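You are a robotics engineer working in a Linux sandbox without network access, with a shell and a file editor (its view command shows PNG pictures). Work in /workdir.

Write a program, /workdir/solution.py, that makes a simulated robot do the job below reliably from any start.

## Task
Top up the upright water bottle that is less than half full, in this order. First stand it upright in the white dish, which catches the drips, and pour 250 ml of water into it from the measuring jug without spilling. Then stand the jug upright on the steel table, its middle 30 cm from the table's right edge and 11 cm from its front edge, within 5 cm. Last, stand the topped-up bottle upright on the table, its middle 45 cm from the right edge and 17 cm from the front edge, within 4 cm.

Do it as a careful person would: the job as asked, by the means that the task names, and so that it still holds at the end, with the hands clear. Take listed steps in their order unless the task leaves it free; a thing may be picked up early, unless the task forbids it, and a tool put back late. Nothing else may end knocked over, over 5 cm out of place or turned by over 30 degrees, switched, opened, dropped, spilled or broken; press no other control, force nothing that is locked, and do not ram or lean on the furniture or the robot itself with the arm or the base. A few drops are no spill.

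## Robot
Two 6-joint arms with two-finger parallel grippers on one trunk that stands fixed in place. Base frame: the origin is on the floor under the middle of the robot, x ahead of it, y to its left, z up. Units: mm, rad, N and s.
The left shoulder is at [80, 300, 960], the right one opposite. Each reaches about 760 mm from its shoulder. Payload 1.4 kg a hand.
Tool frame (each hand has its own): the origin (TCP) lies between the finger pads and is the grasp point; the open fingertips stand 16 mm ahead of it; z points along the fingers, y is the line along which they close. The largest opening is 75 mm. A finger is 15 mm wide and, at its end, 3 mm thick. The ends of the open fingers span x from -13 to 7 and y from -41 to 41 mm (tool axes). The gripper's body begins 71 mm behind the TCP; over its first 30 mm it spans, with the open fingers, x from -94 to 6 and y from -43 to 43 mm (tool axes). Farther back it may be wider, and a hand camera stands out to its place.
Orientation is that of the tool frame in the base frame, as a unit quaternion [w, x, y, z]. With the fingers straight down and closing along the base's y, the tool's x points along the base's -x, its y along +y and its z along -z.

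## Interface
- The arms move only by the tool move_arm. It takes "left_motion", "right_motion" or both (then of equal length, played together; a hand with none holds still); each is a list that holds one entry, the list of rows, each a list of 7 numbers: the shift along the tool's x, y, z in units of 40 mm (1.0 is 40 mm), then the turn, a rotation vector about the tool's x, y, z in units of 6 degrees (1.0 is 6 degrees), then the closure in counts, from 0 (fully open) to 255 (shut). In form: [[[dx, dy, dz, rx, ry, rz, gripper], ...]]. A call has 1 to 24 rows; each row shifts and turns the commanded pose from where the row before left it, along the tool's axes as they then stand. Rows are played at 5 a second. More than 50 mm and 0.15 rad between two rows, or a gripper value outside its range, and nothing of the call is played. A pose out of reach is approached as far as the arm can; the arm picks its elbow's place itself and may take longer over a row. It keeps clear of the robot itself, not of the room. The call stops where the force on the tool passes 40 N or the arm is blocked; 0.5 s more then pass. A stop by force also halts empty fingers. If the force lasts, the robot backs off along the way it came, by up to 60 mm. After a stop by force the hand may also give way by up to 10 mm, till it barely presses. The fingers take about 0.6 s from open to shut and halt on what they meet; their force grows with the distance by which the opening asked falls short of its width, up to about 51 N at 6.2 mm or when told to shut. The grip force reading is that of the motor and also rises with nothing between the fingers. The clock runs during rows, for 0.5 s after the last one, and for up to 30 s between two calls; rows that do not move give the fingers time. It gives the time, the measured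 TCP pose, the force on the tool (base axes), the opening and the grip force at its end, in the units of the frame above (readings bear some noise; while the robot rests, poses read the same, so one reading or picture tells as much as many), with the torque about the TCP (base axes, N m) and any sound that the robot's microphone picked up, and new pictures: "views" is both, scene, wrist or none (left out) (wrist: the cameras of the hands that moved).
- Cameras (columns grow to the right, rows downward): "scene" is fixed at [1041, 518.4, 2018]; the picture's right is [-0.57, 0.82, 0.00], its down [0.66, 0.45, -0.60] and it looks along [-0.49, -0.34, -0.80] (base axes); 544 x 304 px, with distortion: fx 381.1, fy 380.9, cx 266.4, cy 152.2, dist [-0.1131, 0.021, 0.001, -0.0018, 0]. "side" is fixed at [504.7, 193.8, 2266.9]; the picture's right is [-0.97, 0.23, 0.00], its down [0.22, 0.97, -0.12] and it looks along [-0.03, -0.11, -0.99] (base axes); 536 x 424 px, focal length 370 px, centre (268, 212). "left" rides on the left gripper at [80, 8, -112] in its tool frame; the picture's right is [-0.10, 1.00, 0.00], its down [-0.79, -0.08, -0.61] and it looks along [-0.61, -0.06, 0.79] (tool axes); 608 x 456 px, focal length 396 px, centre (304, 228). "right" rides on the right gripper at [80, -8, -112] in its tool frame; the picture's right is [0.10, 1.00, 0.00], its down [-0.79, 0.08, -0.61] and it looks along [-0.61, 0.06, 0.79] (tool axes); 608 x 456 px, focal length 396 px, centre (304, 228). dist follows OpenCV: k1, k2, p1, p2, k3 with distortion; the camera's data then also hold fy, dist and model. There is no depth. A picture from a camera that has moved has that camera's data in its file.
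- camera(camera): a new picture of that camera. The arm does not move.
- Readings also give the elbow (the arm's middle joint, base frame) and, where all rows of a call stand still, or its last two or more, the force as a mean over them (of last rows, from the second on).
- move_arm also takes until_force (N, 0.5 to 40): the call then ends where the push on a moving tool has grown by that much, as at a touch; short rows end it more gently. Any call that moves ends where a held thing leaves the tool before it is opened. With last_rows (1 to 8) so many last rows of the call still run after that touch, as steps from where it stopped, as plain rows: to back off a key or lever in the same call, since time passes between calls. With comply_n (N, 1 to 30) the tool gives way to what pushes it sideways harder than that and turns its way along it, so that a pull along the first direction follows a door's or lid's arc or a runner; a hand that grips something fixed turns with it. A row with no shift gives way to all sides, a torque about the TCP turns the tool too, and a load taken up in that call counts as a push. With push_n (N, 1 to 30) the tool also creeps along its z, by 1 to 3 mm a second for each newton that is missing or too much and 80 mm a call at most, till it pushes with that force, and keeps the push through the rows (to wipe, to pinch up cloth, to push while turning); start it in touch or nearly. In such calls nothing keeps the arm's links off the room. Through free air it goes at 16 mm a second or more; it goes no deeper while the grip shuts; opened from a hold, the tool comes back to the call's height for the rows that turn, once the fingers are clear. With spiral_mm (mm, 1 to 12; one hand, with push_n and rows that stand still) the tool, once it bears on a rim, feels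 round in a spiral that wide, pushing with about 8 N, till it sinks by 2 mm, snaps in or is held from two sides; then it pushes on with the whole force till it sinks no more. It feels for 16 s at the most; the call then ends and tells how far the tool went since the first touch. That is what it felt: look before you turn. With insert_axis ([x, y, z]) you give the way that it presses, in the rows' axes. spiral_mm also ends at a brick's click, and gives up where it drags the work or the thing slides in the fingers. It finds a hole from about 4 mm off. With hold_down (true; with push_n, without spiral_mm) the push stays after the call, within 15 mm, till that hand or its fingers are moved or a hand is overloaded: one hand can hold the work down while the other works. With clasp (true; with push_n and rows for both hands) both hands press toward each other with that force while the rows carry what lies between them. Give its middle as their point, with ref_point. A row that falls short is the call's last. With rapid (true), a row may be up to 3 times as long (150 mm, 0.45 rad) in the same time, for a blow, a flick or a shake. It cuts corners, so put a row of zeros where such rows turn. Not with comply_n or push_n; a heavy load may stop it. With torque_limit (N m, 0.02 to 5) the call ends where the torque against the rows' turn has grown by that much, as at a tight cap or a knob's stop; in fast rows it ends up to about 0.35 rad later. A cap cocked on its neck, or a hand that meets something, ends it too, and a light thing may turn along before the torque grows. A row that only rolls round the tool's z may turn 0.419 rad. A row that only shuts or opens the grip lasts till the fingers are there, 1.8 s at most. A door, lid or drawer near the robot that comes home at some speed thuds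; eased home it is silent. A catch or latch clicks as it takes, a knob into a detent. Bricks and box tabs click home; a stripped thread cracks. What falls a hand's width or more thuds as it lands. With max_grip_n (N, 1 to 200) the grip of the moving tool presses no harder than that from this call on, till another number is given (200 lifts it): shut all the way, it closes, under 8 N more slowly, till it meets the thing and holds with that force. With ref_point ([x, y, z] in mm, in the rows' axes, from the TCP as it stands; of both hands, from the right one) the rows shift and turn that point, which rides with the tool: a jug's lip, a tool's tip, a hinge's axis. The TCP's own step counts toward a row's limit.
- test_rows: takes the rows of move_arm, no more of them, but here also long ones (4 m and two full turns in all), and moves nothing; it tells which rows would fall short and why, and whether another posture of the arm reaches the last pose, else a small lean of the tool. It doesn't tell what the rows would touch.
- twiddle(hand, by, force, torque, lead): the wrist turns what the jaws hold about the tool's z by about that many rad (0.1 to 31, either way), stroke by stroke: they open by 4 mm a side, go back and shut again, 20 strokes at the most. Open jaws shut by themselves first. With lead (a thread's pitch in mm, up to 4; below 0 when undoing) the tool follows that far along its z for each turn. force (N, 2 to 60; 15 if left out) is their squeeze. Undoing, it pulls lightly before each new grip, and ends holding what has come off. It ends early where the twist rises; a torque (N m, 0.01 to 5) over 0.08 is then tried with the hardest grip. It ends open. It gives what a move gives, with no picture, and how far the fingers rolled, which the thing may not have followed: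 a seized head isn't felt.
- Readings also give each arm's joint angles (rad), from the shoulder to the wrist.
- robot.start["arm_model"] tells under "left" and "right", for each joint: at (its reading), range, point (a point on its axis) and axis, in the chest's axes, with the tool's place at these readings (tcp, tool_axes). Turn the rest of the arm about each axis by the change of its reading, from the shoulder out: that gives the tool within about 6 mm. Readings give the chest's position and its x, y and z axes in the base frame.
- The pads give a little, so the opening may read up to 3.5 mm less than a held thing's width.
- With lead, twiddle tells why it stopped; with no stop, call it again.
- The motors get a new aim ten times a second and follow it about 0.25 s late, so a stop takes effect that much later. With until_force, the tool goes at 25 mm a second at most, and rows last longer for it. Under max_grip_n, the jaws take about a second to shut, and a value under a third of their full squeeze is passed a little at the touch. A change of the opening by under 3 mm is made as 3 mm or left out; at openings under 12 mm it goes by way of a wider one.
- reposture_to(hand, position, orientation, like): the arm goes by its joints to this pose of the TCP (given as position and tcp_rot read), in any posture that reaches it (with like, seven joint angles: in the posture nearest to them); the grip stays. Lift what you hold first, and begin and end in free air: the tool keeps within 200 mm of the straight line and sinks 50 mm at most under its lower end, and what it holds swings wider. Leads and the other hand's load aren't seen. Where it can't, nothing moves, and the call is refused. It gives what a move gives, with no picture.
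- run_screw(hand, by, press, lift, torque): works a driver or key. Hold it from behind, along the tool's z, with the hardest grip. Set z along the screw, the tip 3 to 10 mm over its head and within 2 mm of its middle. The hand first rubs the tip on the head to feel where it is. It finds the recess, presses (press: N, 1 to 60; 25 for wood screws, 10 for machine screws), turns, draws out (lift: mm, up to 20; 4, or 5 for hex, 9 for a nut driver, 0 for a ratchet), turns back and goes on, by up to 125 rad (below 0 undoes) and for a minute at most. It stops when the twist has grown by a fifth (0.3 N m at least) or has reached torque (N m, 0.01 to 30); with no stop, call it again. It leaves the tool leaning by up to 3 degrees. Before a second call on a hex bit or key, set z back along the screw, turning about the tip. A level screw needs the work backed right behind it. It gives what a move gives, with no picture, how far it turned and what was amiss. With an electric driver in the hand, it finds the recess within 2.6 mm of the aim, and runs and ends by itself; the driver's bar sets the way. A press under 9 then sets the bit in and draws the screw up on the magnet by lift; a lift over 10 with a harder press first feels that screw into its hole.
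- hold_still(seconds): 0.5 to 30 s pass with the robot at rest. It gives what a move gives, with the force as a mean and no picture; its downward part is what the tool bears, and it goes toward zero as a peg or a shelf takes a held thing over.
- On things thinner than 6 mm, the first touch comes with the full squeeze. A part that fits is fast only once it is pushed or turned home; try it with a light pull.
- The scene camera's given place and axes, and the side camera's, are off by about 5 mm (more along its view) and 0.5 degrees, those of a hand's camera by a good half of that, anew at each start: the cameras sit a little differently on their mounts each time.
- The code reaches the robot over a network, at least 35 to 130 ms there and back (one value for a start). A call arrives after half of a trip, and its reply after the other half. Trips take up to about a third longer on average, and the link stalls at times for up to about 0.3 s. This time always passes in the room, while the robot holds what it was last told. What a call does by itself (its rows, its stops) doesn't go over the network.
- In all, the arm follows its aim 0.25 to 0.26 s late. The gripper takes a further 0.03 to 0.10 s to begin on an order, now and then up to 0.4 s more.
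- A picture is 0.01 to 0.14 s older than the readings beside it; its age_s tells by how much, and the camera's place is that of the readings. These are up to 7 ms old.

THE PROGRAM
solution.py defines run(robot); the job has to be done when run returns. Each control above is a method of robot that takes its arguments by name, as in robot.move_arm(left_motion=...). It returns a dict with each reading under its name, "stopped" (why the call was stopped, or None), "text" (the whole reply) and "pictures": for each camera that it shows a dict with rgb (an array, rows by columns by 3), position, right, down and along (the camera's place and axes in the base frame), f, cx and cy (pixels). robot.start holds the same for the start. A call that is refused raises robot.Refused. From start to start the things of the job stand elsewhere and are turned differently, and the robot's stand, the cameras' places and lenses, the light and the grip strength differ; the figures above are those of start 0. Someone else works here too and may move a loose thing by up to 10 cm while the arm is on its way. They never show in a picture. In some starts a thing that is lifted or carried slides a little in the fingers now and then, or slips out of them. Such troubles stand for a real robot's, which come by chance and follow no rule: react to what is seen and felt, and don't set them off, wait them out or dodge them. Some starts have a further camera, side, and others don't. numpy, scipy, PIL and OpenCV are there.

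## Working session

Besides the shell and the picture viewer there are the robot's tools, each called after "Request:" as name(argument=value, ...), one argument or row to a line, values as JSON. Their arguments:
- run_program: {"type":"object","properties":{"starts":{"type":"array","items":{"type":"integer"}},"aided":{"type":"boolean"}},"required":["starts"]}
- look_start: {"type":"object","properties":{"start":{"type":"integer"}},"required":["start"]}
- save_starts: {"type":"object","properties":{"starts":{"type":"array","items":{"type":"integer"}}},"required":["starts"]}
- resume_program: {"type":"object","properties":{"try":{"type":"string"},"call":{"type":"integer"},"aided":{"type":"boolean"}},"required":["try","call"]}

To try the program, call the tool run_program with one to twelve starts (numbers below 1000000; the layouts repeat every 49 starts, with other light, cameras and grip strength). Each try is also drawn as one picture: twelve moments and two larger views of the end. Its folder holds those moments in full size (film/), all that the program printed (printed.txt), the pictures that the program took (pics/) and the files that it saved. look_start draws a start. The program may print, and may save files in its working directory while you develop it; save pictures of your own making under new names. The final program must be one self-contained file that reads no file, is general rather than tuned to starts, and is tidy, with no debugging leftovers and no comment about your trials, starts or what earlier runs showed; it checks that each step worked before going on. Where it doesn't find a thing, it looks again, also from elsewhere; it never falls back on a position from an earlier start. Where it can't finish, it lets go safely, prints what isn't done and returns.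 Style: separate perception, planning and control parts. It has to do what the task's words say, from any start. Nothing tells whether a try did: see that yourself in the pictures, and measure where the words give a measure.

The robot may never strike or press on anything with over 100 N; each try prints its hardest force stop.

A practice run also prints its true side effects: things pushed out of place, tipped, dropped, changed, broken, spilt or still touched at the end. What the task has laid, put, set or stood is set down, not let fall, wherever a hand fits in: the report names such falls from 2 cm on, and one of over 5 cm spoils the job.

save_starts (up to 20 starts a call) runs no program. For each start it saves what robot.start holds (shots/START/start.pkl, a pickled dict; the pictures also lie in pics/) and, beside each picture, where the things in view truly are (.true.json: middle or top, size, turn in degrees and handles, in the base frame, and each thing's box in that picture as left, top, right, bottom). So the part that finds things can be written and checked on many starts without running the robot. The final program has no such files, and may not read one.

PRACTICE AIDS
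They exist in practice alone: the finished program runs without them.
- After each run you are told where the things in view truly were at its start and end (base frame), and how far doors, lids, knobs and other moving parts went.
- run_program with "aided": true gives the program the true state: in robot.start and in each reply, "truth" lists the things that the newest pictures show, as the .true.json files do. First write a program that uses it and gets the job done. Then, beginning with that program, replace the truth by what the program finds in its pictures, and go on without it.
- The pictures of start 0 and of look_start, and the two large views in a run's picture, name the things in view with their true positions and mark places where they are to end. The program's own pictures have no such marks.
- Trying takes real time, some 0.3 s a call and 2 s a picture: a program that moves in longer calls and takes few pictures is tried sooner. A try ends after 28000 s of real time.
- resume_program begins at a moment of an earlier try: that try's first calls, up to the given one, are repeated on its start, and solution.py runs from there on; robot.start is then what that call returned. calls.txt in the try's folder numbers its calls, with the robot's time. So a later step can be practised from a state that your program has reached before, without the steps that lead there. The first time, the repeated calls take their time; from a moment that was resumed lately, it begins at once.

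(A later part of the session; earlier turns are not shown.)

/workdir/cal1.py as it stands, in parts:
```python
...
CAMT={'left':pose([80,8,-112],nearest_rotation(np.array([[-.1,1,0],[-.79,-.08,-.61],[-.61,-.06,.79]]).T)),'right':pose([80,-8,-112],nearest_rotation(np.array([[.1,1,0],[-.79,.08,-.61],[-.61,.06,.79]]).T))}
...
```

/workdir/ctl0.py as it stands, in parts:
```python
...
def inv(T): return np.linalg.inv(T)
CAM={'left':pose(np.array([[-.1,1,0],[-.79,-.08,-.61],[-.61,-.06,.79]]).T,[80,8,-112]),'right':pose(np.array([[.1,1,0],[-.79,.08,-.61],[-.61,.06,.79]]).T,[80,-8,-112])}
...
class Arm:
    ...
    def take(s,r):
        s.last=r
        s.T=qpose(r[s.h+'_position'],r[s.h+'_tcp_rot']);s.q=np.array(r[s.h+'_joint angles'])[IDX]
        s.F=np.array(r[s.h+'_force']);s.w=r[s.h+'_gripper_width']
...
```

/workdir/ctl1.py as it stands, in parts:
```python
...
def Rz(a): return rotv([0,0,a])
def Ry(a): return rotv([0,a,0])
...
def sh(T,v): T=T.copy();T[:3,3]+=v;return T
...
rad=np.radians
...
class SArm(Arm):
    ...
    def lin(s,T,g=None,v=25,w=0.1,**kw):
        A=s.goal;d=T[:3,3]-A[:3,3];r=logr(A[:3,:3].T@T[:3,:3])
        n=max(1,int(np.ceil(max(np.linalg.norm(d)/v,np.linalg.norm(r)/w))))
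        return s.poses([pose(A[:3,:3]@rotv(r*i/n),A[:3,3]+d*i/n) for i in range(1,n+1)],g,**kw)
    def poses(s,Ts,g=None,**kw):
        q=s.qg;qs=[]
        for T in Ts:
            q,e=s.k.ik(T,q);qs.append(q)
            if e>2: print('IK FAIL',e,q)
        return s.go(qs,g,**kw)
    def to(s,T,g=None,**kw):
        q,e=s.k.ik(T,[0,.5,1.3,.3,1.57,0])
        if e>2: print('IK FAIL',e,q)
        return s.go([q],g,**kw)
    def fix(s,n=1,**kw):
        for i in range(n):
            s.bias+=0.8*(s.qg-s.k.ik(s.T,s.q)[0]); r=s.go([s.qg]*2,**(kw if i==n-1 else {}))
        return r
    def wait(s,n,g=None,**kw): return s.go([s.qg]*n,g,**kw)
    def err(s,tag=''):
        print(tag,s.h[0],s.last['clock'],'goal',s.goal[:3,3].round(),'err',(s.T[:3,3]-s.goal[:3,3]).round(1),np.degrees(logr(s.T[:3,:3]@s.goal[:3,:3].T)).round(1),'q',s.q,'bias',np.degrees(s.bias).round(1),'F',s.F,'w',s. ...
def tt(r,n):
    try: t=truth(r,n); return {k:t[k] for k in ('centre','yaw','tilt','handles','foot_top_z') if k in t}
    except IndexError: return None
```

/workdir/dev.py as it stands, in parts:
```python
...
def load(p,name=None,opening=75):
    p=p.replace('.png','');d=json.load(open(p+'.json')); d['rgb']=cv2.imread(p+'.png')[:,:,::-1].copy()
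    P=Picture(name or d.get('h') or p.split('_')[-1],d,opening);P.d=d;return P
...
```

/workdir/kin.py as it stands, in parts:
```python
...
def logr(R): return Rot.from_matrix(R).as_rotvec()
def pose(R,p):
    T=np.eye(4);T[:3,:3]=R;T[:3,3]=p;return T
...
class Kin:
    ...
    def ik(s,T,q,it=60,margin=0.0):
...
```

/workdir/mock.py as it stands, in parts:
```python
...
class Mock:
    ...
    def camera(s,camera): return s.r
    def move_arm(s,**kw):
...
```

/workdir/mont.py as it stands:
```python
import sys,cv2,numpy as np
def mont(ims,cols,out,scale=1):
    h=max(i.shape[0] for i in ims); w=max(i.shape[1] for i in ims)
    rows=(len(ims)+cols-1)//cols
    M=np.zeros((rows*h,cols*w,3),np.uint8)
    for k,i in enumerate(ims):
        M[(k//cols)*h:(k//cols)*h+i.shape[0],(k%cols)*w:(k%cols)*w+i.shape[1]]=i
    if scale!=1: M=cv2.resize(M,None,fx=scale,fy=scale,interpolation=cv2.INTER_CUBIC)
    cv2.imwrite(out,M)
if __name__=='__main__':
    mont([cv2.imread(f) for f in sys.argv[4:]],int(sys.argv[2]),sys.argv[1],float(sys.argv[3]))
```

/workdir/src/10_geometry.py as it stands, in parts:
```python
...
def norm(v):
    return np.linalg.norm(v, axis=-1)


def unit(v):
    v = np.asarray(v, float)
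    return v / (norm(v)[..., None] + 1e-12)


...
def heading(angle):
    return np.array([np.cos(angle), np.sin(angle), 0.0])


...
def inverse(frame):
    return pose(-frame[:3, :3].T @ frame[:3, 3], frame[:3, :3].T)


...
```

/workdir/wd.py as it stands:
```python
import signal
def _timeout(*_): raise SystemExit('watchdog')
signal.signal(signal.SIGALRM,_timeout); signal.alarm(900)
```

View /workdir/v/a.png

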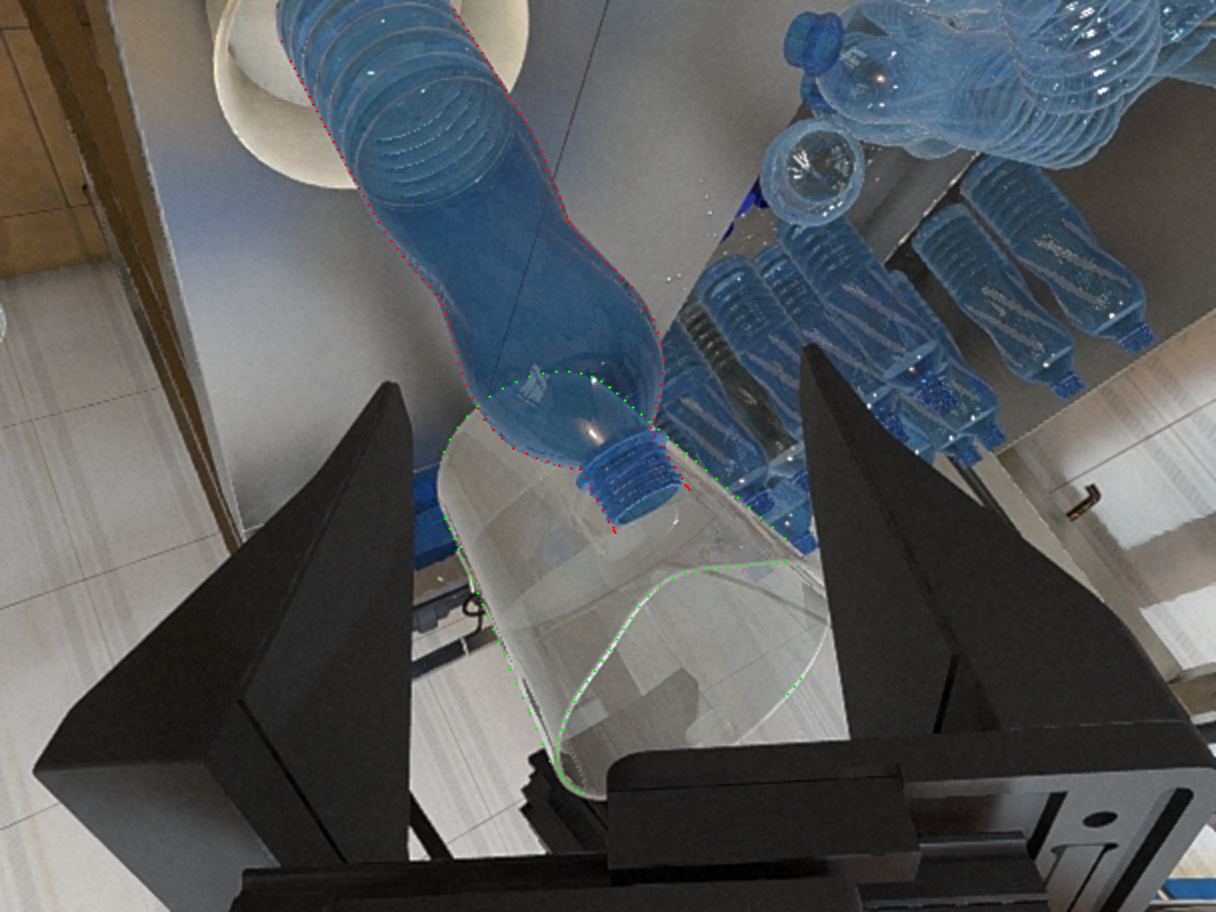

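```bash
cd /workdir; cat > t4.py <<'E'
from dev import *
import kin
from cal1 import CAMT
S=pickle.load(open('shots/14/start.pkl','rb'));k=kin.Kin(S['arm_model']['left'])
def campose(c,t,px,up):
    "camera at c, target at pixel px, world up shows in picture direction up(rad)"
    a=unit(np.array(t,float)-c);r=unit(np.cross(a,UP));W=np.c_[r,np.cross(a,r),a]
    d=unit([(px[0]-304)/396,(px[1]-228)/396,1]);u=np.array([np.cos(up),np.sin(up),0]);r2=unit(np.cross(d,u));Cc=np.c_[r2,np.cross(d,r2),d]
    return pose(c,W@Cc.T)
if __name__=='__main__':
  b=np.array([561,-17,894.])
  for az in (180,165,150,135,120):
    for z in (1100,1160):
      for up in (0,45,90,135,180):
        c=b+heading(rad(az))*220;c[2]=z
        T=campose(c,[b[0],b[1],1050],(304,95),rad(up))@inverse(CAMT['left'])
        q,e=k.ik(T,[0,.3,1.6,0,1.57,0],margin=.08)
        if e<1: print(az,z,up,T[:3,3].round(),T[:3,2],q)
E
timeout 100 python3 t4.py
```

```text
180 1100 0 [ 470.  -56. 1071.] [ 0.92  0.33 -0.21] [ 1.03  0.91  0.75  0.74  2.85 -0.74]
180 1100 90 [ 479.  -17. 1109.] [ 0.85 -0.   -0.53] [0.8  0.48 0.96 0.86 2.23 0.6 ]
180 1100 135 [ 476.   11. 1097.] [ 0.87 -0.24 -0.43] [0.64 0.09 1.72 0.23 1.91 1.17]
180 1100 180 [ 470.   22. 1071.] [ 0.92 -0.33 -0.21] [ 0.59  0.02  2.24 -0.47  1.82  1.8 ]
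180 1160 135 [ 471.   11. 1125.] [ 0.74 -0.24 -0.62] [0.61 0.24 1.27 0.76 1.8  1.27]
180 1160 180 [ 459.   22. 1101.] [ 0.85 -0.33 -0.42] [ 0.59 -0.05  1.98  0.08  1.77  1.93]
165 1100 0 [ 463.  -31. 1071.] [ 0.97  0.08 -0.21] [ 1.01  0.49  1.53 -0.03  2.62 -1.16]
165 1100 45 [ 471.  -23. 1097.] [ 0.9   0.   -0.43] [ 0.91  0.48  1.14  0.61  2.37 -0.29]
165 1100 90 [ 481.    4. 1109.] [ 0.82 -0.22 -0.53] [0.7  0.3  1.25 0.62 1.94 0.34]
165 1100 135 [ 486.   33. 1097.] [ 0.78 -0.46 -0.43] [0.47 0.09 1.72 0.2  1.52 0.98]
165 1100 180 [ 483.   45. 1071.] [ 0.81 -0.55 -0.21] [ 0.38  0.07  2.19 -0.47  1.36  1.7 ]
165 1160 0 [ 452.  -29. 1101.] [ 0.9   0.1  -0.42] [ 1.01  0.56  1.1   0.73  2.52 -0.92]
165 1160 135 [ 482.   34. 1125.] [ 0.66 -0.42 -0.62] [0.46 0.25 1.25 0.74 1.48 1.01]
165 1160 180 [ 473.   47. 1101.] [ 0.73 -0.53 -0.42] [0.38 0.   1.93 0.08 1.35 1.73]
150 1100 0 [ 462.   -5. 1071.] [ 0.96 -0.18 -0.21] [ 0.94  0.26  1.9  -0.31  2.3  -1.35]
150 1100 45 [ 473.    1. 1097.] [ 0.87 -0.23 -0.43] [ 0.82  0.25  1.5   0.34  2.08 -0.53]
150 1100 90 [ 490.   24. 1109.] [ 0.73 -0.43 -0.53] [0.57 0.24 1.34 0.55 1.61 0.13]
150 1100 135 [ 502.   50. 1097.] [ 0.64 -0.64 -0.43] [0.32 0.2  1.59 0.27 1.15 0.79]
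150 1100 180 [ 502.   63. 1071.] [ 0.63 -0.74 -0.21] [ 0.23  0.21  2.01 -0.39  0.95  1.59]
150 1160 0 [ 453.   -0. 1101.] [ 0.9  -0.14 -0.42] [ 0.93  0.25  1.59  0.31  2.26 -1.24]
150 1160 45 [ 469.    3. 1125.] [ 0.76 -0.17 -0.62] [ 0.81  0.48  0.89  0.97  2.02 -0.48]
150 1160 90 [ 488.   25. 1136.] [ 0.6  -0.35 -0.72] [0.57 0.75 0.24 1.38 1.6  0.13]
150 1160 135 [ 498.   53. 1125.] [ 0.53 -0.58 -0.62] [0.33 0.39 1.06 0.86 1.19 0.75]
150 1160 180 [ 493.   68. 1101.] [ 0.57 -0.71 -0.42] [0.22 0.16 1.74 0.21 0.97 1.51]
135 1100 0 [ 469.   20. 1071.] [ 0.88 -0.42 -0.21] [ 0.8   0.1   2.12 -0.42  1.92 -1.47]
135 1100 45 [ 481.   23. 1097.] [ 0.78 -0.45 -0.43] [ 0.69  0.12  1.66  0.23  1.73 -0.73]
135 1100 90 [ 503.   41. 1109.] [ 0.6  -0.6  -0.53] [ 0.44  0.29  1.28  0.59  1.28 -0.09]
135 1100 135 [ 521.   63. 1097.] [ 0.45 -0.78 -0.43] [0.22 0.4  1.29 0.49 0.84 0.56]
135 1100 180 [ 524.   75. 1071.] [ 0.42 -0.88 -0.21] [ 0.13  0.42  1.7  -0.17  0.61  1.43]
135 1160 0 [ 461.   27. 1101.] [ 0.83 -0.37 -0.42] [ 0.8   0.05  1.85  0.14  1.92 -1.46]
135 1160 45 [ 477.   26. 1125.] [ 0.69 -0.36 -0.62] [ 0.7   0.3   1.16  0.79  1.74 -0.74]
135 1160 135 [ 518.   67. 1125.] [ 0.36 -0.69 -0.62] [0.25 0.78 0.38 1.29 0.95 0.47]
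135 1160 180 [ 517.   83. 1101.] [ 0.37 -0.83 -0.42] [0.13 0.43 1.34 0.53 0.69 1.23]
120 1100 0 [ 481.   42. 1071.] [ 0.74 -0.63 -0.21] [ 0.6   0.02  2.21 -0.44  1.47 -1.57]
120 1100 45 [ 494.   42. 1097.] [ 0.64 -0.64 -0.43] [ 0.53  0.1   1.69  0.24  1.34 -0.91]
120 1100 90 [ 520.   54. 1109.] [ 0.42 -0.74 -0.53] [ 0.34  0.44  1.04  0.78  0.98 -0.33]
120 1100 135 [ 543.   71. 1097.] [ 0.23 -0.87 -0.43] [0.17 0.82 0.57 1.04 0.61 0.25]
120 1100 180 [ 549.   82. 1071.] [ 0.18 -0.96 -0.21] [0.1  0.72 1.15 0.36 0.35 1.12]
120 1160 0 [ 476.   52. 1101.] [ 0.71 -0.57 -0.42] [ 0.61 -0.03  1.94  0.1   1.51 -1.66]
120 1160 45 [ 491.   46. 1125.] [ 0.58 -0.53 -0.62] [ 0.56  0.26  1.22  0.77  1.43 -0.99]
```

```bash
cd /workdir; cat > ex5.py <<'E'
import pickle
def campose(c,t,px,up):
    a=unit(np.array(t,float)-c);r=unit(np.cross(a,[0,0,1]));W=np.c_[r,np.cross(a,r),a]
    d=unit([(px[0]-304)/396,(px[1]-228)/396,1]);u=np.array([np.cos(up),np.sin(up),0]);r2=unit(np.cross(d,u));Cc=np.c_[r2,np.cross(d,r2),d]
    return pose(W@Cc.T,c)
def run(robot):
    S=pickle.load(open('/workdir/shots/14/start.pkl','rb'))
    st=pickle.load(open('/workdir/runs/006_start14/state.pkl','rb'))
    r0=robot.start;robot.start=S
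    L,R=SArm(robot,'left'),SArm(robot,'right');robot.start=r0
    L.__dict__.update(st[0]);R.__dict__.update(st[1]);Gr,az,b=st[2:]
    c=np.array([b[0],b[1],1140])+250*np.array([np.cos(rad(170)),np.sin(rad(170)),0])
    L.to(campose(c,[b[0],b[1],1050],(290,125),rad(180))@inv(CAM['left']),views='wrist');L.err('look')
    M=np.array([[-.33,-.94,-.09],[.84,-.34,.43],[-.44,.06,.9]]);U,_,V=np.linalg.svd(M);J0=pose(U@V,[594-2,-146+2,1048+5])
    Gr=inv(J0)@R.T
    LIP=np.array([70.3,0,145])
    def jug(lip,az,th):
        M=Rz(az)@Ry(th); return pose(M,lip-M@LIP)
    az=rad(108);u=np.array([np.cos(az),np.sin(az),0])
    lip=np.array([b[0],b[1],1128+16])-4*u
    r=R.lin(jug(lip,az,rad(35))@Gr,v=10,w=.03);R.fix(2);R.err('35');print(tt(r,J))
    robot.camera(camera='left')
    for th in range(38,68,2):
        r=R.poses([jug(lip,az,rad(th-2+i*.5))@Gr for i in range(1,5)]);
        r=robot.camera(camera='left');R.err(str(th));print(tt(r,J),r['text'][-300:] if th==60 else '')
        r=R.fix(1)
    r=R.poses([jug(lip,az,rad(66-i*3))@Gr for i in range(1,12)]);robot.camera(camera='left')
E
cat wd.py kin.py ctl0.py ctl1.py ex5.py > solution.py; python3 -c "
import ast;ast.parse(open('solution.py').read())"
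```

```text
(no output)
```

Request:
resume_program(
  try="006_start14",
  call=26,
  aided=true,
)

```text
start 14: the program crashed; ended at 52 s after 3 calls; force stops 0; side effects: jug tipped; jug is still touched; picture: runs/009_start14/film.png
truly, at the start (base frame, mm): part-filled water bottle middle [584.0, 134.0, 1007.0], turned 167.0 degrees; dish top [559.0, -16.0, 894.0], turned -151.0 degrees; measuring jug middle [636.0, -260.0, 962.0], turned -56.0 degrees; white plastic dish middle [559.0, -16.0, 910.0], turned -151.0 degrees; pump switch middle [634.0, -519.0, 1179.0], turned to -0.0 degrees (shut 0.0, open 90.0); sediment filter bowl middle [664.0, -627.0, 756.0], turned -90.0 degrees
truly, at the end (base frame, mm): part-filled water bottle middle [560.0, 5.0, 1011.0], turned 165.0 degrees; dish top [559.0, -12.0, 894.0], turned -151.0 degrees; measuring jug middle [577.0, -132.0, 1065.0], turned -63.0 degrees; filling table apron top [585.0, 120.0, 890.0], turned -90.0 degrees; white plastic dish middle [559.0, -12.0, 910.0], turned -151.0 degrees; pump switch middle [634.0, -519.0, 1179.0], turned to -0.0 degrees (shut 0.0, open 90.0); plastic bottle middle [926.0, -167.0, 900.0], turned -105.0 degrees; plastic bottle middle [845.0, 75.0, 963.0], turned -107.0 degrees; plastic bottle middle [906.0, -44.0, 957.0], turned 100.0 degrees; plastic bottle middle [896.0, 11.0, 922.0], turned -109.0 degrees; bottle cap middle [896.0, -244.0, 847.0], turned -90.0 degrees; bottle cap middle [895.0, -278.0, 847.0], turned -90.0 degrees; bottle cap middle [896.0, -314.0, 847.0], turned -90.0 degrees; bottle cap middle [931.0, -257.0, 847.0], turned -90.0 degrees; bottle cap middle [926.0, -291.0, 847.0], turned -90.0 degrees
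truly, parts that move: pump switch turns from 0 (shut) to 90 (open) degrees: -0 at the start, -0 to -0 on the way, -0 at the end
look l 49.0 goal [ 443.   34. 1090.] err [ 3.4 -3.3 -0.7] [ 0.4  0.  -0.1] q [ 0.47 -0.08  2.13 -0.13  1.45  1.77] bias [ 0.1  0.3 -0.3 -0.6  0.2  0.1] F [ 5.5 -3.   2.7] w 74.4
STOPPED stopped in row 6 (right hand): the arm was blocked; the commanded pose is now the measured one
Traceback (most recent call last):
  File "solution.py", line 166, in run
    r=R.lin(jug(lip,az,rad(35))@Gr,v=10,w=.03);R.fix(2);R.err('35');print(tt(r,J))
                                               ~~~~~^^^
  File "solution.py", line 138, in fix
    s.bias+=0.8*(s.qg-s.k.ik(s.T,s.q)[0]); r=s.go([s.qg]*2,**(kw if i==n-1 else {}))
                                             ~~~~^^^^^^^^^^^^^^^^^^^^^^^^^^^^^^^^^^^
  File "solution.py", line 118, in go
    r=s.path(Ts,g,**kw)
  File "solution.py", line 59, in path
    r=s.r.move_arm(**{s.h+'_motion':[[[float(x) for x in w] for w in rows[i:i+24]]]},**kw)
Refused: row 1 steps farther than a row can; nothing moved
```

```bash
cd /workdir; cat runs/009_start14/calls.txt | tail -5; ls runs/009_start14/pics; python3 -c "
import json
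L=json.load(open('runs/009_start14/log.json'))
for l in L:
    print(l['h'],l['clock'],l['qc'],l['q'],l['qg'],[ (x['centre'],x['tilt']) for x in l['truth'] if x['name']=='measuring jug'])
L=json.load(open('runs/006_start14/log.json'))
for l in L[-2:]:
    print(l['h'],l['clock'],l['qc'],l['q'],l['qg'],[ (x['centre'],x['tilt']) for x in l['truth'] if x['name']=='measuring jug'])
"
```

```text
24 43.4 s move_arm
25 44.4 s move_arm
26 44.5 s camera
27 49.0 s move_arm
28 51.4 s move_arm
034_left.json
034_left.png
035_left.json
035_left.png
left 49.0 [0.47059279204185434, -0.09047256426461447, 2.146573017580036, -0.14491788327858332, 1.446715497183298, 1.780569886386771] [0.475, -0.077, 2.133, -0.133, 1.449, 1.775] [0.4688096713825937, -0.09570139793138885, 2.1513287664106464, -0.13457417990130238, 1.443009093810329, 1.7792852661443883] [([589.0, -122.0, 1125.0], 27)]
right 51.4 [0.3288528826914926, 0.19655436104510438, 1.3402577892393437, -0.14086509540977193, 1.7760447858263462, -0.5135848740962357] [0.321, 0.298, 1.398, 0.202, 1.773, -0.541] [0.3255301902129557, 0.24591372298556832, 1.3916303589511656, 0.029858659925758375, 1.776166699059501, -0.5295221173389697] [([577.0, -132.0, 1065.0], 39)]
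right 43.4 [0.27918634879709403, 0.21272133077883107, 1.2939832466125214, -0.01532799932961964, 1.6783988230529139, -0.35532632800693015] [0.276, 0.26, 1.342, 0.15, 1.682, -0.382] [0.27635441337523936, 0.2736460862591773, 1.3475500421836244, 0.1388576620104864, 1.6809828343852902, -0.3850863783060782] [([588.0, -123.0, 1127.0], 27)]
right 44.4 [0.27967710585377625, 0.22477462547052512, 1.2972402732379122, -0.02384749294687612, 1.6771254064515504, -0.35732980306608475] [0.278, 0.265, 1.342, 0.15, 1.682, -0.382] [0.27635441337523936, 0.2736460862591773, 1.3475500421836244, 0.1388576620104864, 1.6809828343852902, -0.3850863783060782] [([589.0, -123.0, 1125.0], 27)]
```

View /workdir/runs/009_start14/film.png

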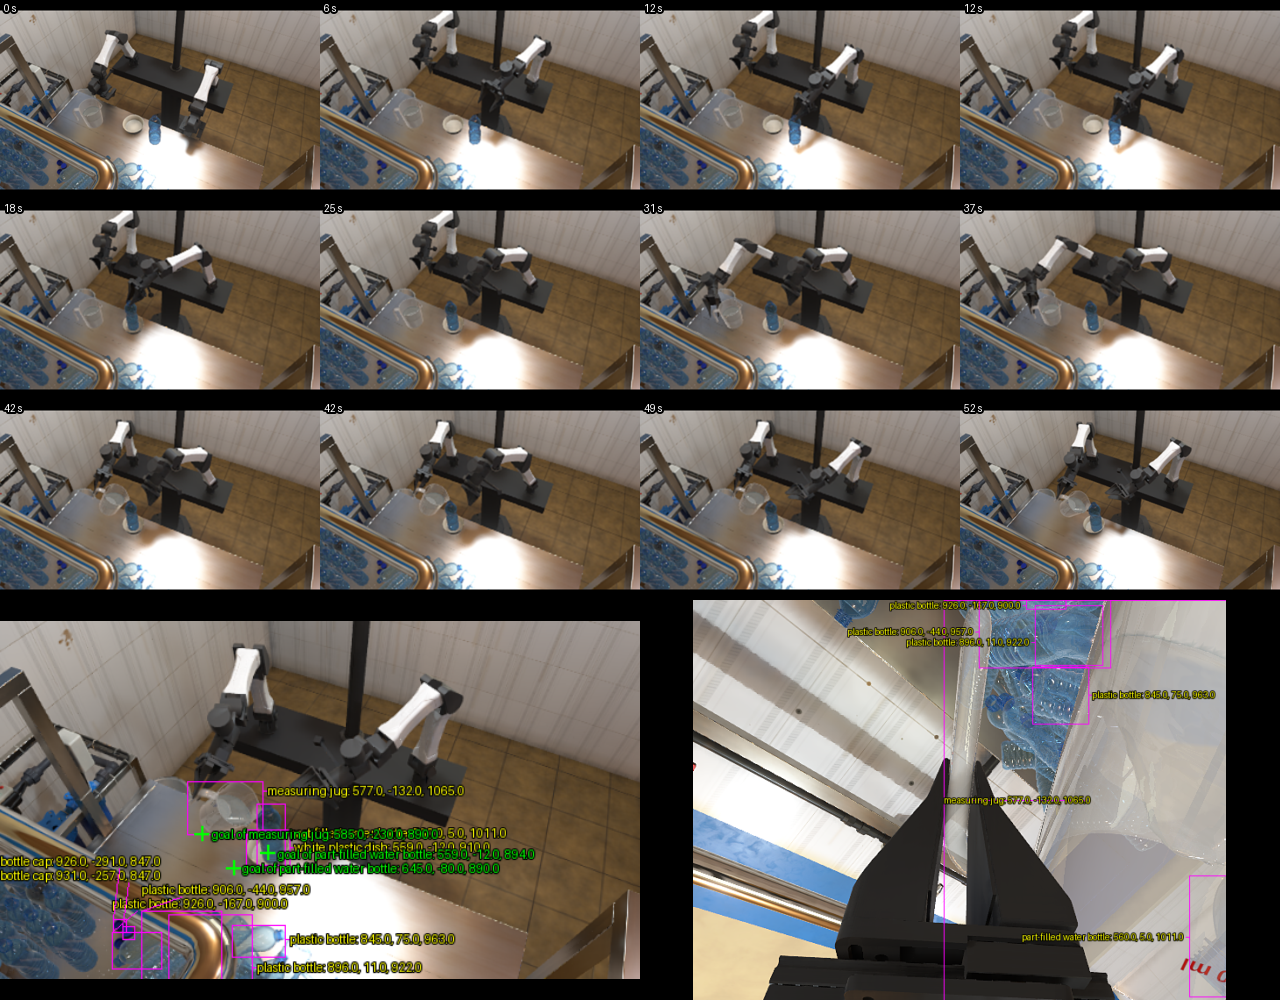

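```bash
cd /workdir
cat > ex6.py <<'E'
import pickle
def gap(R):
    return 'gap',(R.cmd[:3,3]-R.T[:3,3]).round(1),round(np.linalg.norm(R.cmd[:3,3]-R.T[:3,3]),1),round(np.degrees(np.linalg.norm(logr(R.cmd[:3,:3]@R.T[:3,:3].T))),1),(R.qc-R.q).round(3)
def run(robot):
    S=pickle.load(open('/workdir/shots/14/start.pkl','rb'))
    st=pickle.load(open('/workdir/runs/006_start14/state.pkl','rb'))
    r0=robot.start;robot.start=S
    L,R=SArm(robot,'left'),SArm(robot,'right');robot.start=r0
    L.__dict__.update(st[0]);R.__dict__.update(st[1]);Gr,az,b=st[2:]
    def rec(tag,r):
        print(tag,r['clock'],r['stopped'],*gap(R),R.F)
        if r['stopped']:
            print(r['text']);R.qc=R.k.ik(R.cmd,R.q)[0]
            r=R.wait(3);print('  again',r['clock'],r['stopped'],*gap(R),R.F)
            if r['stopped']: R.qc=R.k.ik(R.cmd,R.q)[0]
    rec('still',R.wait(20))
    rec('back',R.lin(sh(R.goal,[0,-100,0]),v=20))
    for v in (10,5,2,1):
        rec(f'y {v}',R.lin(sh(R.goal,[0,-12*v*(1 if v in(10,1) else -1),0]),v=v))
    G=R.goal.copy()
    for w in (.06,.03,.01):
        rec(f'roll {w}',R.poses([G@pose(Rz(-w*i),[0,0,0]) for i in (1,2,3,4,5,6,5,4,3,2,1,0)]))
    for v in (5,2):
        rec(f'down {v}',R.lin(sh(R.goal,[0,0,-10*v]),v=v))
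        rec(f'up {v}',R.lin(sh(R.goal,[0,0,10*v]),v=v))
E
cat wd.py kin.py ctl0.py ctl1.py ex6.py > solution.py; python3 -c "
import ast;ast.parse(open('solution.py').read())"
```

```text
(no output)
```

Request:
resume_program(
  try="006_start14",
  call=26,
  aided=true,
)

```text
start 14: the program ran to its end; ended at 92 s after 16 calls; force stops 0; side effects: jug is still touched; picture: runs/010_start14/film.png
truly, at the start (base frame, mm): part-filled water bottle middle [584.0, 134.0, 1007.0], turned 167.0 degrees; dish top [559.0, -16.0, 894.0], turned -151.0 degrees; measuring jug middle [636.0, -260.0, 962.0], turned -56.0 degrees; white plastic dish middle [559.0, -16.0, 910.0], turned -151.0 degrees; pump switch middle [634.0, -519.0, 1179.0], turned to -0.0 degrees (shut 0.0, open 90.0); sediment filter bowl middle [664.0, -627.0, 756.0], turned -90.0 degrees
truly, at the end (base frame, mm): part-filled water bottle middle [561.0, -17.0, 1011.0], turned 163.0 degrees; dish top [559.0, -16.0, 894.0], turned -151.0 degrees; measuring jug middle [598.0, -268.0, 1173.0], turned -74.0 degrees; filling table apron top [585.0, 120.0, 890.0], turned -90.0 degrees; pump switch middle [634.0, -519.0, 1179.0], turned to -0.0 degrees (shut 0.0, open 90.0); white plastic dish middle [559.0, -16.0, 910.0], turned -151.0 degrees; plastic bottle middle [845.0, 75.0, 963.0], turned -107.0 degrees; right filling tap middle [983.0, -288.0, 1419.0], turned to 90.0 degrees (shut 0.0, open 90.0); plastic bottle middle [896.0, 11.0, 922.0], turned -109.0 degrees; plastic bottle middle [930.0, 215.0, 1032.0], turned -97.0 degrees; water bottle middle [916.0, -509.0, 1007.0], turned 145.0 degrees; water bottle middle [913.0, -442.0, 957.0], turned -8.0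 degrees
truly, parts that move: pump switch turns from 0 (shut) to 90 (open) degrees: -0 at the start, -0 to -0 on the way, -0 at the end; right filling tap turns from 0 (shut) to 90 (open) degrees: 90 at the start, 90 to 90 on the way, 90 at the end

right_force: [-0.2, -0.2, -6.6]
right_ft_torque: [-0.5, -0.41, 0.1]
right_gripper_width: 9.6
right_finger_force: 51.3
right_joint angles: [-0.087, 0.197, 0.0, 1.625, -0.045, 1.311, -0.459]
right_elbow: [131.3, -306.2, 1218.9]
right joints allow a turn about the tool's z of: [2.443, -1.571]
chest position: [0.4, -0.1, 960.2]
chest axes: [[1.0, 0.0, -0.0002], [0.0, 1.0, 0.0001], [0.0002, -0.0001, 1.0]]
stops so far: 3
stopped in row 10 (right hand): the arm was blocked; the commanded pose is now the measured one
STOPPED stopped in row 4 (right hand): the arm was blocked; the commanded pose is now the measured one
  again 80.4 stopped in row 4 (right hand): the arm was blocked; the commanded pose is now the measured one gap [0. 0. 0.] 0.0 0.0 [ 0.01 -0.06 -0.07 -0.15 -0.01  0.03] [ 0.5  0.3 -6. ]
up 5 83.5 None gap [ 4.9  3.2 29.2] 29.8 2.8 [ 0.01  0.03 -0.1   0.03 -0.    0.01] [ -5.9   0.6 -14.8]
STOPPED stopped in row 10 (right hand): the arm was blocked; the commanded pose is now the measured one
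down 2 86.6 stopped in row 10 (right hand): the arm was blocked; the commanded pose is now the measured one gap [0. 0. 0.] 0.0 0.0 [ 0.01 -0.02 -0.09 -0.17 -0.    0.04] [ 0.2  0.3 -5. ]
clock: 86.6
left_position: [508.9, 79.0, 1136.9]
left_tcp_rot: [0.36, 0.554, 0.75, 0.026]
left_force: [-1.2, 0.5, -1.5]
left_ft_torque: [-0.02, -0.03, 0.01]
left_gripper_width: 74.4
left_finger_force: 0.1
left_joint angles: [0.504, 0.567, 0.0, 0.583, 1.253, 1.529, -0.752]
left_elbow: [202.0, 221.9, 1183.0]
right_position: [602.8, -326.6, 1146.9]
right_tcp_rot: [0.621, -0.223, 0.748, -0.073]
right_force: [0.2, 0.3, -5.0]
right_ft_torque: [-0.43, -0.39, 0.09]
right_gripper_width: 9.6
right_finger_force: 51.1
right_joint angles: [-0.091, 0.178, 0.0, 1.555, 0.065, 1.314, -0.466]
right_elbow: [127.0, -306.0, 1220.0]
right joints allow a turn about the tool's z of: [2.443, -1.571]
chest position: [0.4, -0.1, 960.2]
chest axes: [[1.0, 0.0, -0.0002], [0.0, 1.0, 0.0001], [0.0002, -0.0001, 1.0]]
stops so far: 5
stopped in row 10 (right hand): the arm was blocked; the commanded pose is now the measured one
STOPPED stopped in row 5 (right hand): the arm was blocked; the commanded pose is now the measured one
  again 88.8 stopped in row 5 (right hand): the arm was blocked; the commanded pose is now the measured one gap [0. 0. 0.] 0.0 0.0 [ 0.01 -0.05 -0.09 -0.16 -0.01  0.04] [-0.3 -0.1 -5.8]
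up 2 91.8 None gap [ 0.2  3.5 27.8] 28.0 2.4 [ 0.01  0.01 -0.09  0.03 -0.    0.  ] [  0.7   0.8 -10.3]
```

```bash
cd /workdir; grep -v -E "^(left|right|chest|clock|stops)" runs/010_start14/printed.txt
```

```text
still 49.2 None gap [-2.5  2.8 83.5] 83.6 15.1 [ 0.   -0.04 -0.04 -0.17 -0.01  0.03] [-4.3 -0.4 -9.6]
back 50.8 None gap [-6.   3.6 86.8] 87.1 14.6 [-0.   -0.06 -0.04 -0.16 -0.02  0.03] [ 8.2  1.5 -1.4]
y 10 54.0 None gap [-1.5  4.  72.9] 73.1 11.9 [-0.   -0.03 -0.06 -0.13 -0.02  0.03] [ -7.3   2.2 -13.9]
y 5 57.0 None gap [-7.4  6.  83.6] 84.2 13.7 [ 0.01 -0.06 -0.03 -0.15  0.    0.04] [ 6.9 -1.1 -4.2]
STOPPED stopped in row 12 (right hand): the arm was blocked; the commanded pose is now the measured one
y 2 60.5 stopped in row 12 (right hand): the arm was blocked; the commanded pose is now the measured one gap [0. 0. 0.] 0.0 0.0 [ 0.01 -0.09 -0.07 -0.29 -0.02  0.07] [ 0.8 -0.4 -5.5]
stopped in row 12 (right hand): the arm was blocked; the commanded pose is now the measured one
STOPPED stopped in row 6 (right hand): the arm was blocked; the commanded pose is now the measured one
  again 62.8 stopped in row 6 (right hand): the arm was blocked; the commanded pose is now the measured one gap [0. 0. 0.] 0.0 0.0 [ 0.01 -0.03 -0.11 -0.16 -0.01  0.04] [ 0.4 -1.  -7. ]
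y 1 66.3 None gap [-1.6  2.2 26.9] 27.0 2.9 [ 0.01  0.   -0.06  0.01  0.   -0.  ] [ -3.7   0.9 -12.5]
roll 0.06 69.3 None gap [ 2.3  0.9 18.5] 18.6 2.0 [ 0.    0.02 -0.06  0.01 -0.   -0.01] [ -4.    1.6 -11.1]
roll 0.03 72.3 None gap [ 2.5  1.  20.6] 20.8 2.3 [ 0.    0.02 -0.06  0.01 -0.    0.  ] [-0.9  0.6 -8.8]
roll 0.01 75.4 None gap [ 2.5  1.2 20.4] 20.6 2.2 [ 0.    0.02 -0.06  0.01  0.    0.  ] [ 0.1  0.4 -8.9]
STOPPED stopped in row 10 (right hand): the arm was blocked; the commanded pose is now the measured one
down 5 78.5 stopped in row 10 (right hand): the arm was blocked; the commanded pose is now the measured one gap [0. 0. 0.] 0.0 0.0 [ 0.   -0.04 -0.04 -0.18  0.    0.03] [-0.2 -0.2 -6.6]
stopped in row 10 (right hand): the arm was blocked; the commanded pose is now the measured one
STOPPED stopped in row 4 (right hand): the arm was blocked; the commanded pose is now the measured one
  again 80.4 stopped in row 4 (right hand): the arm was blocked; the commanded pose is now the measured one gap [0. 0. 0.] 0.0 0.0 [ 0.01 -0.06 -0.07 -0.15 -0.01  0.03] [ 0.5  0.3 -6. ]
up 5 83.5 None gap [ 4.9  3.2 29.2] 29.8 2.8 [ 0.01  0.03 -0.1   0.03 -0.    0.01] [ -5.9   0.6 -14.8]
STOPPED stopped in row 10 (right hand): the arm was blocked; the commanded pose is now the measured one
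down 2 86.6 stopped in row 10 (right hand): the arm was blocked; the commanded pose is now the measured one gap [0. 0. 0.] 0.0 0.0 [ 0.01 -0.02 -0.09 -0.17 -0.    0.04] [ 0.2  0.3 -5. ]
stopped in row 10 (right hand): the arm was blocked; the commanded pose is now the measured one
STOPPED stopped in row 5 (right hand): the arm was blocked; the commanded pose is now the measured one
  again 88.8 stopped in row 5 (right hand): the arm was blocked; the commanded pose is now the measured one gap [0. 0. 0.] 0.0 0.0 [ 0.01 -0.05 -0.09 -0.16 -0.01  0.04] [-0.3 -0.1 -5.8]
up 2 91.8 None gap [ 0.2  3.5 27.8] 28.0 2.4 [ 0.01  0.01 -0.09  0.03 -0.    0.  ] [  0.7   0.8 -10.3]
```

```bash
cd /workdir; cat > ex7.py <<'E'
import pickle
def run(robot):
    S=pickle.load(open('/workdir/shots/14/start.pkl','rb'))
    st=pickle.load(open('/workdir/runs/006_start14/state.pkl','rb'))
    r0=robot.start;robot.start=S
    L,R=SArm(robot,'left'),SArm(robot,'right');robot.start=r0
    L.__dict__.update(st[0]);R.__dict__.update(st[1]);Gr,az,b=st[2:]
    R.lin(sh(R.goal,[0,-150,0]),v=20)
    C=R.cmd.copy()
    def home():
        r=robot.reposture_to(hand='right',position=C[:3,3].tolist(),orientation=np.roll(Rot.from_matrix(C[:3,:3]).as_quat(),1).tolist());R.take(r);R.cmd=C.copy()
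        if r['stopped']: print('HOME STOP',r['stopped'])
    def test(d,n,still=0,roll=0):
        home();p0=R.T[:3,3].copy();g0=C[:3,3]-p0
        Ts=[sh(C@pose(Rz(rad(roll)*i/n),[0,0,0]),np.array(d)*i/n) for i in range(1,n+1)];Ts+=[Ts[-1]]*still
        rows=[];c=C
        for T in Ts:
            D=inv(c)@T; rows.append([float(x) for x in [*(D[:3,3]/40),*(logr(D[:3,:3])/np.radians(6)),255]]);c=T
        r=robot.move_arm(right_motion=[rows]);R.take(r)
        print(d,n,still,roll,'BLOCK' if r['stopped'] else 'ok',(r['stopped'] or '')[11:17],'g0',g0.round(),'g1',(c[:3,3]-R.T[:3,3]).round(),'moved',(R.T[:3,3]-p0).round())
    for z in (3,10,20,40,80): test([0,0,z],4)
    for z in (3,10,20,40,80): test([0,0,-z],4)
    for y in (3,10,20,30,40,60): test([0,y,0],4)
    for y in (10,30,60): test([0,y,0],4,3)
    for y in (10,30,60): test([0,y,0],16)
    for a in (2,5,10,20): test([0,0,0],4,0,-a)
E
cat wd.py kin.py ctl0.py ctl1.py ex7.py > solution.py; python3 -c "
import ast;ast.parse(open('solution.py').read())"
```

```text
(no output)
```

Request:
resume_program(
  try="006_start14",
  call=26,
)

```text
start 14: the program ran to its end; ended at 116 s after 53 calls; force stops 0; side effects: jug tipped; jug is still touched; picture: runs/011_start14/film.png
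truly, at the start (base frame, mm): part-filled water bottle middle [584.0, 134.0, 1007.0], turned 167.0 degrees; dish top [559.0, -16.0, 894.0], turned -151.0 degrees; measuring jug middle [636.0, -260.0, 962.0], turned -56.0 degrees; white plastic dish middle [559.0, -16.0, 910.0], turned -151.0 degrees; pump switch middle [634.0, -519.0, 1179.0], turned to -0.0 degrees (shut 0.0, open 90.0); sediment filter bowl middle [664.0, -627.0, 756.0], turned -90.0 degrees
truly, at the end (base frame, mm): part-filled water bottle middle [561.0, -17.0, 1011.0], turned 163.0 degrees; dish top [559.0, -16.0, 894.0], turned -151.0 degrees; measuring jug middle [566.0, -293.0, 1041.0], turned -52.0 degrees; filling table apron top [585.0, 120.0, 890.0], turned -90.0 degrees; pump switch middle [634.0, -519.0, 1179.0], turned to -0.0 degrees (shut 0.0, open 90.0); white plastic dish middle [559.0, -16.0, 910.0], turned -151.0 degrees; water bottle middle [913.0, -442.0, 957.0], turned -8.0 degrees; water bottle middle [916.0, -509.0, 1007.0], turned 145.0 degrees; bottle cap middle [896.0, -314.0, 847.0], turned -90.0 degrees; plastic bottle middle [845.0, 75.0, 963.0], turned -107.0 degrees; bottle cap middle [895.0, -278.0, 847.0], turned -90.0 degrees; plastic bottle middle [926.0, -167.0, 900.0], turned -105.0 degrees; bottle cap middle [896.0, -244.0, 847.0], turned -90.0 degrees; water bottle middle [978.0, -376.0, 957.0], turned -133.0 degrees; bottle cap middle [926.0, -291.0, 847.0], turned -90.0 degrees; bottle cap middle [931.0, -257.0, 847.0], turned -90.0 degrees
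truly, parts that move: pump switch turns from 0 (shut) to 90 (open) degrees: -0 at the start, -0 to -0 on the way, -0 at the end; right filling tap turns from 0 (shut) to 90 (open) degrees: 90 at the start, 90 to 90 on the way, 90 at the end
[0, 0, 3] 4 0 0 ok  g0 [-6.  4. 86.] g1 [-6.  4. 87.] moved [-0.  0.  2.]
[0, 0, 10] 4 0 0 ok  g0 [-6.  4. 84.] g1 [-5.  5. 82.] moved [-1. -1. 12.]
[0, 0, 20] 4 0 0 ok  g0 [-6.  3. 82.] g1 [-3.  3. 75.] moved [-3.  0. 28.]
[0, 0, 40] 4 0 0 ok  g0 [-6.  3. 84.] g1 [-6.  4. 76.] moved [ 1. -1. 48.]
[0, 0, 80] 4 0 0 ok  g0 [-8.  3. 94.] g1 [-10.   2.  74.] moved [  1.   1. 100.]
[0, 0, -3] 4 0 0 ok  g0 [-8.  4. 93.] g1 [-8.  3. 88.] moved [-0.  0.  1.]
[0, 0, -10] 4 0 0 ok  g0 [-8.  3. 91.] g1 [-6.  3. 87.] moved [-2.  0. -5.]
[0, 0, -20] 4 0 0 ok  g0 [-6.  3. 87.] g1 [-6.  4. 89.] moved [  0.  -1. -22.]
[0, 0, -40] 4 0 0 ok  g0 [-5.  3. 83.] g1 [-3.  3. 89.] moved [ -1.   1. -45.]
[0, 0, -80] 4 0 0 ok  g0 [-3.  2. 74.] g1 [ 1.  3. 89.] moved [ -4.  -1. -95.]
[0, 3, 0] 4 0 0 ok  g0 [-3.  3. 68.] g1 [-3.  4. 71.] moved [-0.  1. -4.]
[0, 10, 0] 4 0 0 ok  g0 [-2.  3. 72.] g1 [-3.  4. 72.] moved [ 1.  9. -0.]
[0, 20, 0] 4 0 0 ok  g0 [-2.  1. 73.] g1 [-3.  3. 73.] moved [ 1. 18.  0.]
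[0, 30, 0] 4 0 0 ok  g0 [-2.  3. 73.] g1 [-4.  3. 74.] moved [ 1. 30. -1.]
[0, 40, 0] 4 0 0 ok  g0 [-2.  4. 74.] g1 [-4.  4. 74.] moved [ 1. 41.  0.]
[0, 60, 0] 4 0 0 ok  g0 [-2.  5. 74.] g1 [-3.  3. 75.] moved [ 0. 62. -1.]
[0, 10, 0] 4 3 0 ok  g0 [-2.  7. 75.] g1 [-3.  5. 75.] moved [ 1. 12. -0.]
[0, 30, 0] 4 3 0 ok  g0 [-3.  1. 75.] g1 [-4.  3. 75.] moved [ 1. 29. -0.]
[0, 60, 0] 4 3 0 ok  g0 [-2.  3. 75.] g1 [-3.  3. 76.] moved [ 0. 60. -1.]
[0, 10, 0] 16 0 0 ok  g0 [-2.  8. 76.] g1 [-3.  4. 76.] moved [ 1. 14.  0.]
[0, 30, 0] 16 0 0 ok  g0 [-3.  2. 76.] g1 [-4.  4. 76.] moved [ 1. 29. -0.]
[0, 60, 0] 16 0 0 ok  g0 [-2.  3. 76.] g1 [-3.  2. 77.] moved [ 0. 62. -1.]
[0, 0, 0] 4 0 -2 ok  g0 [-2.  8. 77.] g1 [-2.  6. 76.] moved [0. 2. 1.]
[0, 0, 0] 4 0 -5 ok  g0 [-2.  4. 77.] g1 [-3.  4. 77.] moved [ 1.  0. -1.]
[0, 0, 0] 4 0 -10 ok  g0 [-2.  3. 79.] g1 [-4.  4. 77.] moved [ 2. -2.  2.]
[0, 0, 0] 4 0 -20 BLOCK row 4  g0 [-2. -0. 82.] g1 [  5.   4. 151.] moved [ -7.  -4. -69.]
```

```bash
cd /workdir; cat > ex7.py <<'E'
import pickle
def run(robot):
    S=pickle.load(open('/workdir/shots/14/start.pkl','rb'))
    st=pickle.load(open('/workdir/runs/006_start14/state.pkl','rb'))
    r0=robot.start;robot.start=S
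    L,R=SArm(robot,'left'),SArm(robot,'right');robot.start=r0
    L.__dict__.update(st[0]);R.__dict__.update(st[1]);Gr,az,b=st[2:]
    R.lin(sh(R.goal,[0,-150,40]),v=20)
    C0=R.cmd.copy()
    def gap(C): return np.round(np.linalg.norm(C[:3,3]-R.T[:3,3]),1),np.round(np.linalg.norm(logr(C[:3,:3]@R.T[:3,:3].T)),3)
    def home(C):
        t=R.last['clock'];r=robot.reposture_to(hand='right',position=C[:3,3].tolist(),orientation=np.roll(Rot.from_matrix(C[:3,:3]).as_quat(),1).tolist());R.take(r);R.cmd=C.copy()
        if r['stopped']: print('HOME STOP',r['stopped'])
        return round(r['clock']-t,1)
    def test(C,d,n,still=0,roll=0,**kw):
        dt=home(C);p0=R.T[:3,3].copy();g0=gap(C)
        Ts=[sh(C@pose(Rz(rad(roll)*i/n),[0,0,0]),np.array(d)*i/n) for i in range(1,n+1)];Ts+=[Ts[-1]]*still
        rows=[];c=C
        for T in Ts:
            D=inv(c)@T; rows.append([float(x) for x in [*(D[:3,3]/40),*(logr(D[:3,:3])/np.radians(6)),255]]);c=T
        r=robot.move_arm(right_motion=[rows],**kw);R.take(r)
        print(C[0,3].round(),d,n,still,roll,kw or '','BLOCK' if r['stopped'] else 'ok',(r['stopped'] or '')[11:17],dt,*g0,'->',*gap(c))
    for x in (0,15,30,45,60,75): test(sh(C0,[x,0,0]),[0,5,0],2)
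    C=sh(C0,[60,0,0])
    for i in range(2): test(C0,[0,0,-40],4);test(C,[0,0,-40],4)
    test(C,[0,0,0],2)
    for kw in (dict(until_force=40),dict(torque_limit=5),dict(rapid=True),dict(comply_n=30),dict(ref_point=[0,0,-200])): test(C,[0,0,-40],4,**kw)
    for a in (12,16,20): test(sh(C0,[-60,0,0]),[0,0,0],4,0,-a)
    for a in (12,16,20): test(sh(C0,[-60,0,0]),[0,0,0],4,0,a)
E
cat wd.py kin.py ctl0.py ctl1.py ex7.py > solution.py; python3 -c "
import ast;ast.parse(open('solution.py').read())"
```

```text
(no output)
```

Request:
resume_program(
  try="006_start14",
  call=26,
)

```text
start 14: the program ran to its end; ended at 99 s after 45 calls; force stops 0; side effects: jug is still touched; picture: runs/012_start14/film.png
truly, at the start (base frame, mm): part-filled water bottle middle [584.0, 134.0, 1007.0], turned 167.0 degrees; dish top [559.0, -16.0, 894.0], turned -151.0 degrees; measuring jug middle [636.0, -260.0, 962.0], turned -56.0 degrees; white plastic dish middle [559.0, -16.0, 910.0], turned -151.0 degrees; pump switch middle [634.0, -519.0, 1179.0], turned to -0.0 degrees (shut 0.0, open 90.0); sediment filter bowl middle [664.0, -627.0, 756.0], turned -90.0 degrees
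truly, at the end (base frame, mm): part-filled water bottle middle [561.0, -17.0, 1011.0], turned 163.0 degrees; dish top [559.0, -16.0, 894.0], turned -151.0 degrees; measuring jug middle [529.0, -255.0, 1193.0], turned -74.0 degrees; filling table apron top [585.0, 120.0, 890.0], turned -90.0 degrees; pump switch middle [634.0, -519.0, 1179.0], turned to -0.0 degrees (shut 0.0, open 90.0); white plastic dish middle [559.0, -16.0, 910.0], turned -151.0 degrees; plastic bottle middle [845.0, 75.0, 963.0], turned -107.0 degrees; plastic bottle middle [896.0, 11.0, 922.0], turned -109.0 degrees; plastic bottle middle [930.0, 215.0, 1032.0], turned -97.0 degrees
truly, parts that move: pump switch turns from 0 (shut) to 90 (open) degrees: -0 at the start, -0 to -0 on the way, -0 at the end; right filling tap turns from 0 (shut) to 90 (open) degrees: 90 at the start, 90 to 90 on the way, 90 at the end
605.0 [0, 5, 0] 2 0 0  ok  0.8 78.5 0.224 -> 78.3 0.227
620.0 [0, 5, 0] 2 0 0  ok  0.9 76.5 0.222 -> 76.6 0.223
635.0 [0, 5, 0] 2 0 0  ok  0.9 79.8 0.229 -> 78.5 0.226
650.0 [0, 5, 0] 2 0 0  ok  0.9 78.4 0.224 -> 78.4 0.225
665.0 [0, 5, 0] 2 0 0  ok  1.0 80.0 0.224 -> 79.3 0.226
680.0 [0, 5, 0] 2 0 0  ok  0.9 80.1 0.226 -> 80.1 0.226
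605.0 [0, 0, -40] 4 0 0  ok  1.2 79.2 0.238 -> 85.6 0.254
665.0 [0, 0, -40] 4 0 0  ok  1.3 76.2 0.219 -> 94.0 0.257
605.0 [0, 0, -40] 4 0 0  ok  1.0 73.5 0.215 -> 86.2 0.252
665.0 [0, 0, -40] 4 0 0  ok  1.3 75.2 0.216 -> 92.5 0.254
665.0 [0, 0, 0] 2 0 0  ok  1.0 70.2 0.202 -> 72.1 0.209
665.0 [0, 0, -40] 4 0 0 {'until_force': 40} ok  0.8 72.2 0.209 -> 97.6 0.265
665.0 [0, 0, -40] 4 0 0 {'torque_limit': 5} ok  1.0 68.5 0.198 -> 92.1 0.251
665.0 [0, 0, -40] 4 0 0 {'rapid': True} ok  1.1 66.6 0.193 -> 91.9 0.25
665.0 [0, 0, -40] 4 0 0 {'comply_n': 30} BLOCK row 4  1.0 70.0 0.201 -> 157.3 0.451
665.0 [0, 0, -40] 4 0 0 {'ref_point': [0, 0, -200]} ok  1.1 78.2 0.216 -> 94.3 0.255
545.0 [0, 0, 0] 4 0 -12  ok  1.1 57.3 0.185 -> 72.6 0.229
545.0 [0, 0, 0] 4 0 -16  ok  0.9 73.6 0.222 -> 78.6 0.249
545.0 [0, 0, 0] 4 0 -20  ok  0.9 72.8 0.223 -> 81.0 0.253
545.0 [0, 0, 0] 4 0 12  ok  0.9 72.6 0.223 -> 72.1 0.217
545.0 [0, 0, 0] 4 0 16  ok  0.9 70.4 0.219 -> 69.1 0.209
545.0 [0, 0, 0] 4 0 20  ok  0.9 73.2 0.228 -> 71.6 0.216
```

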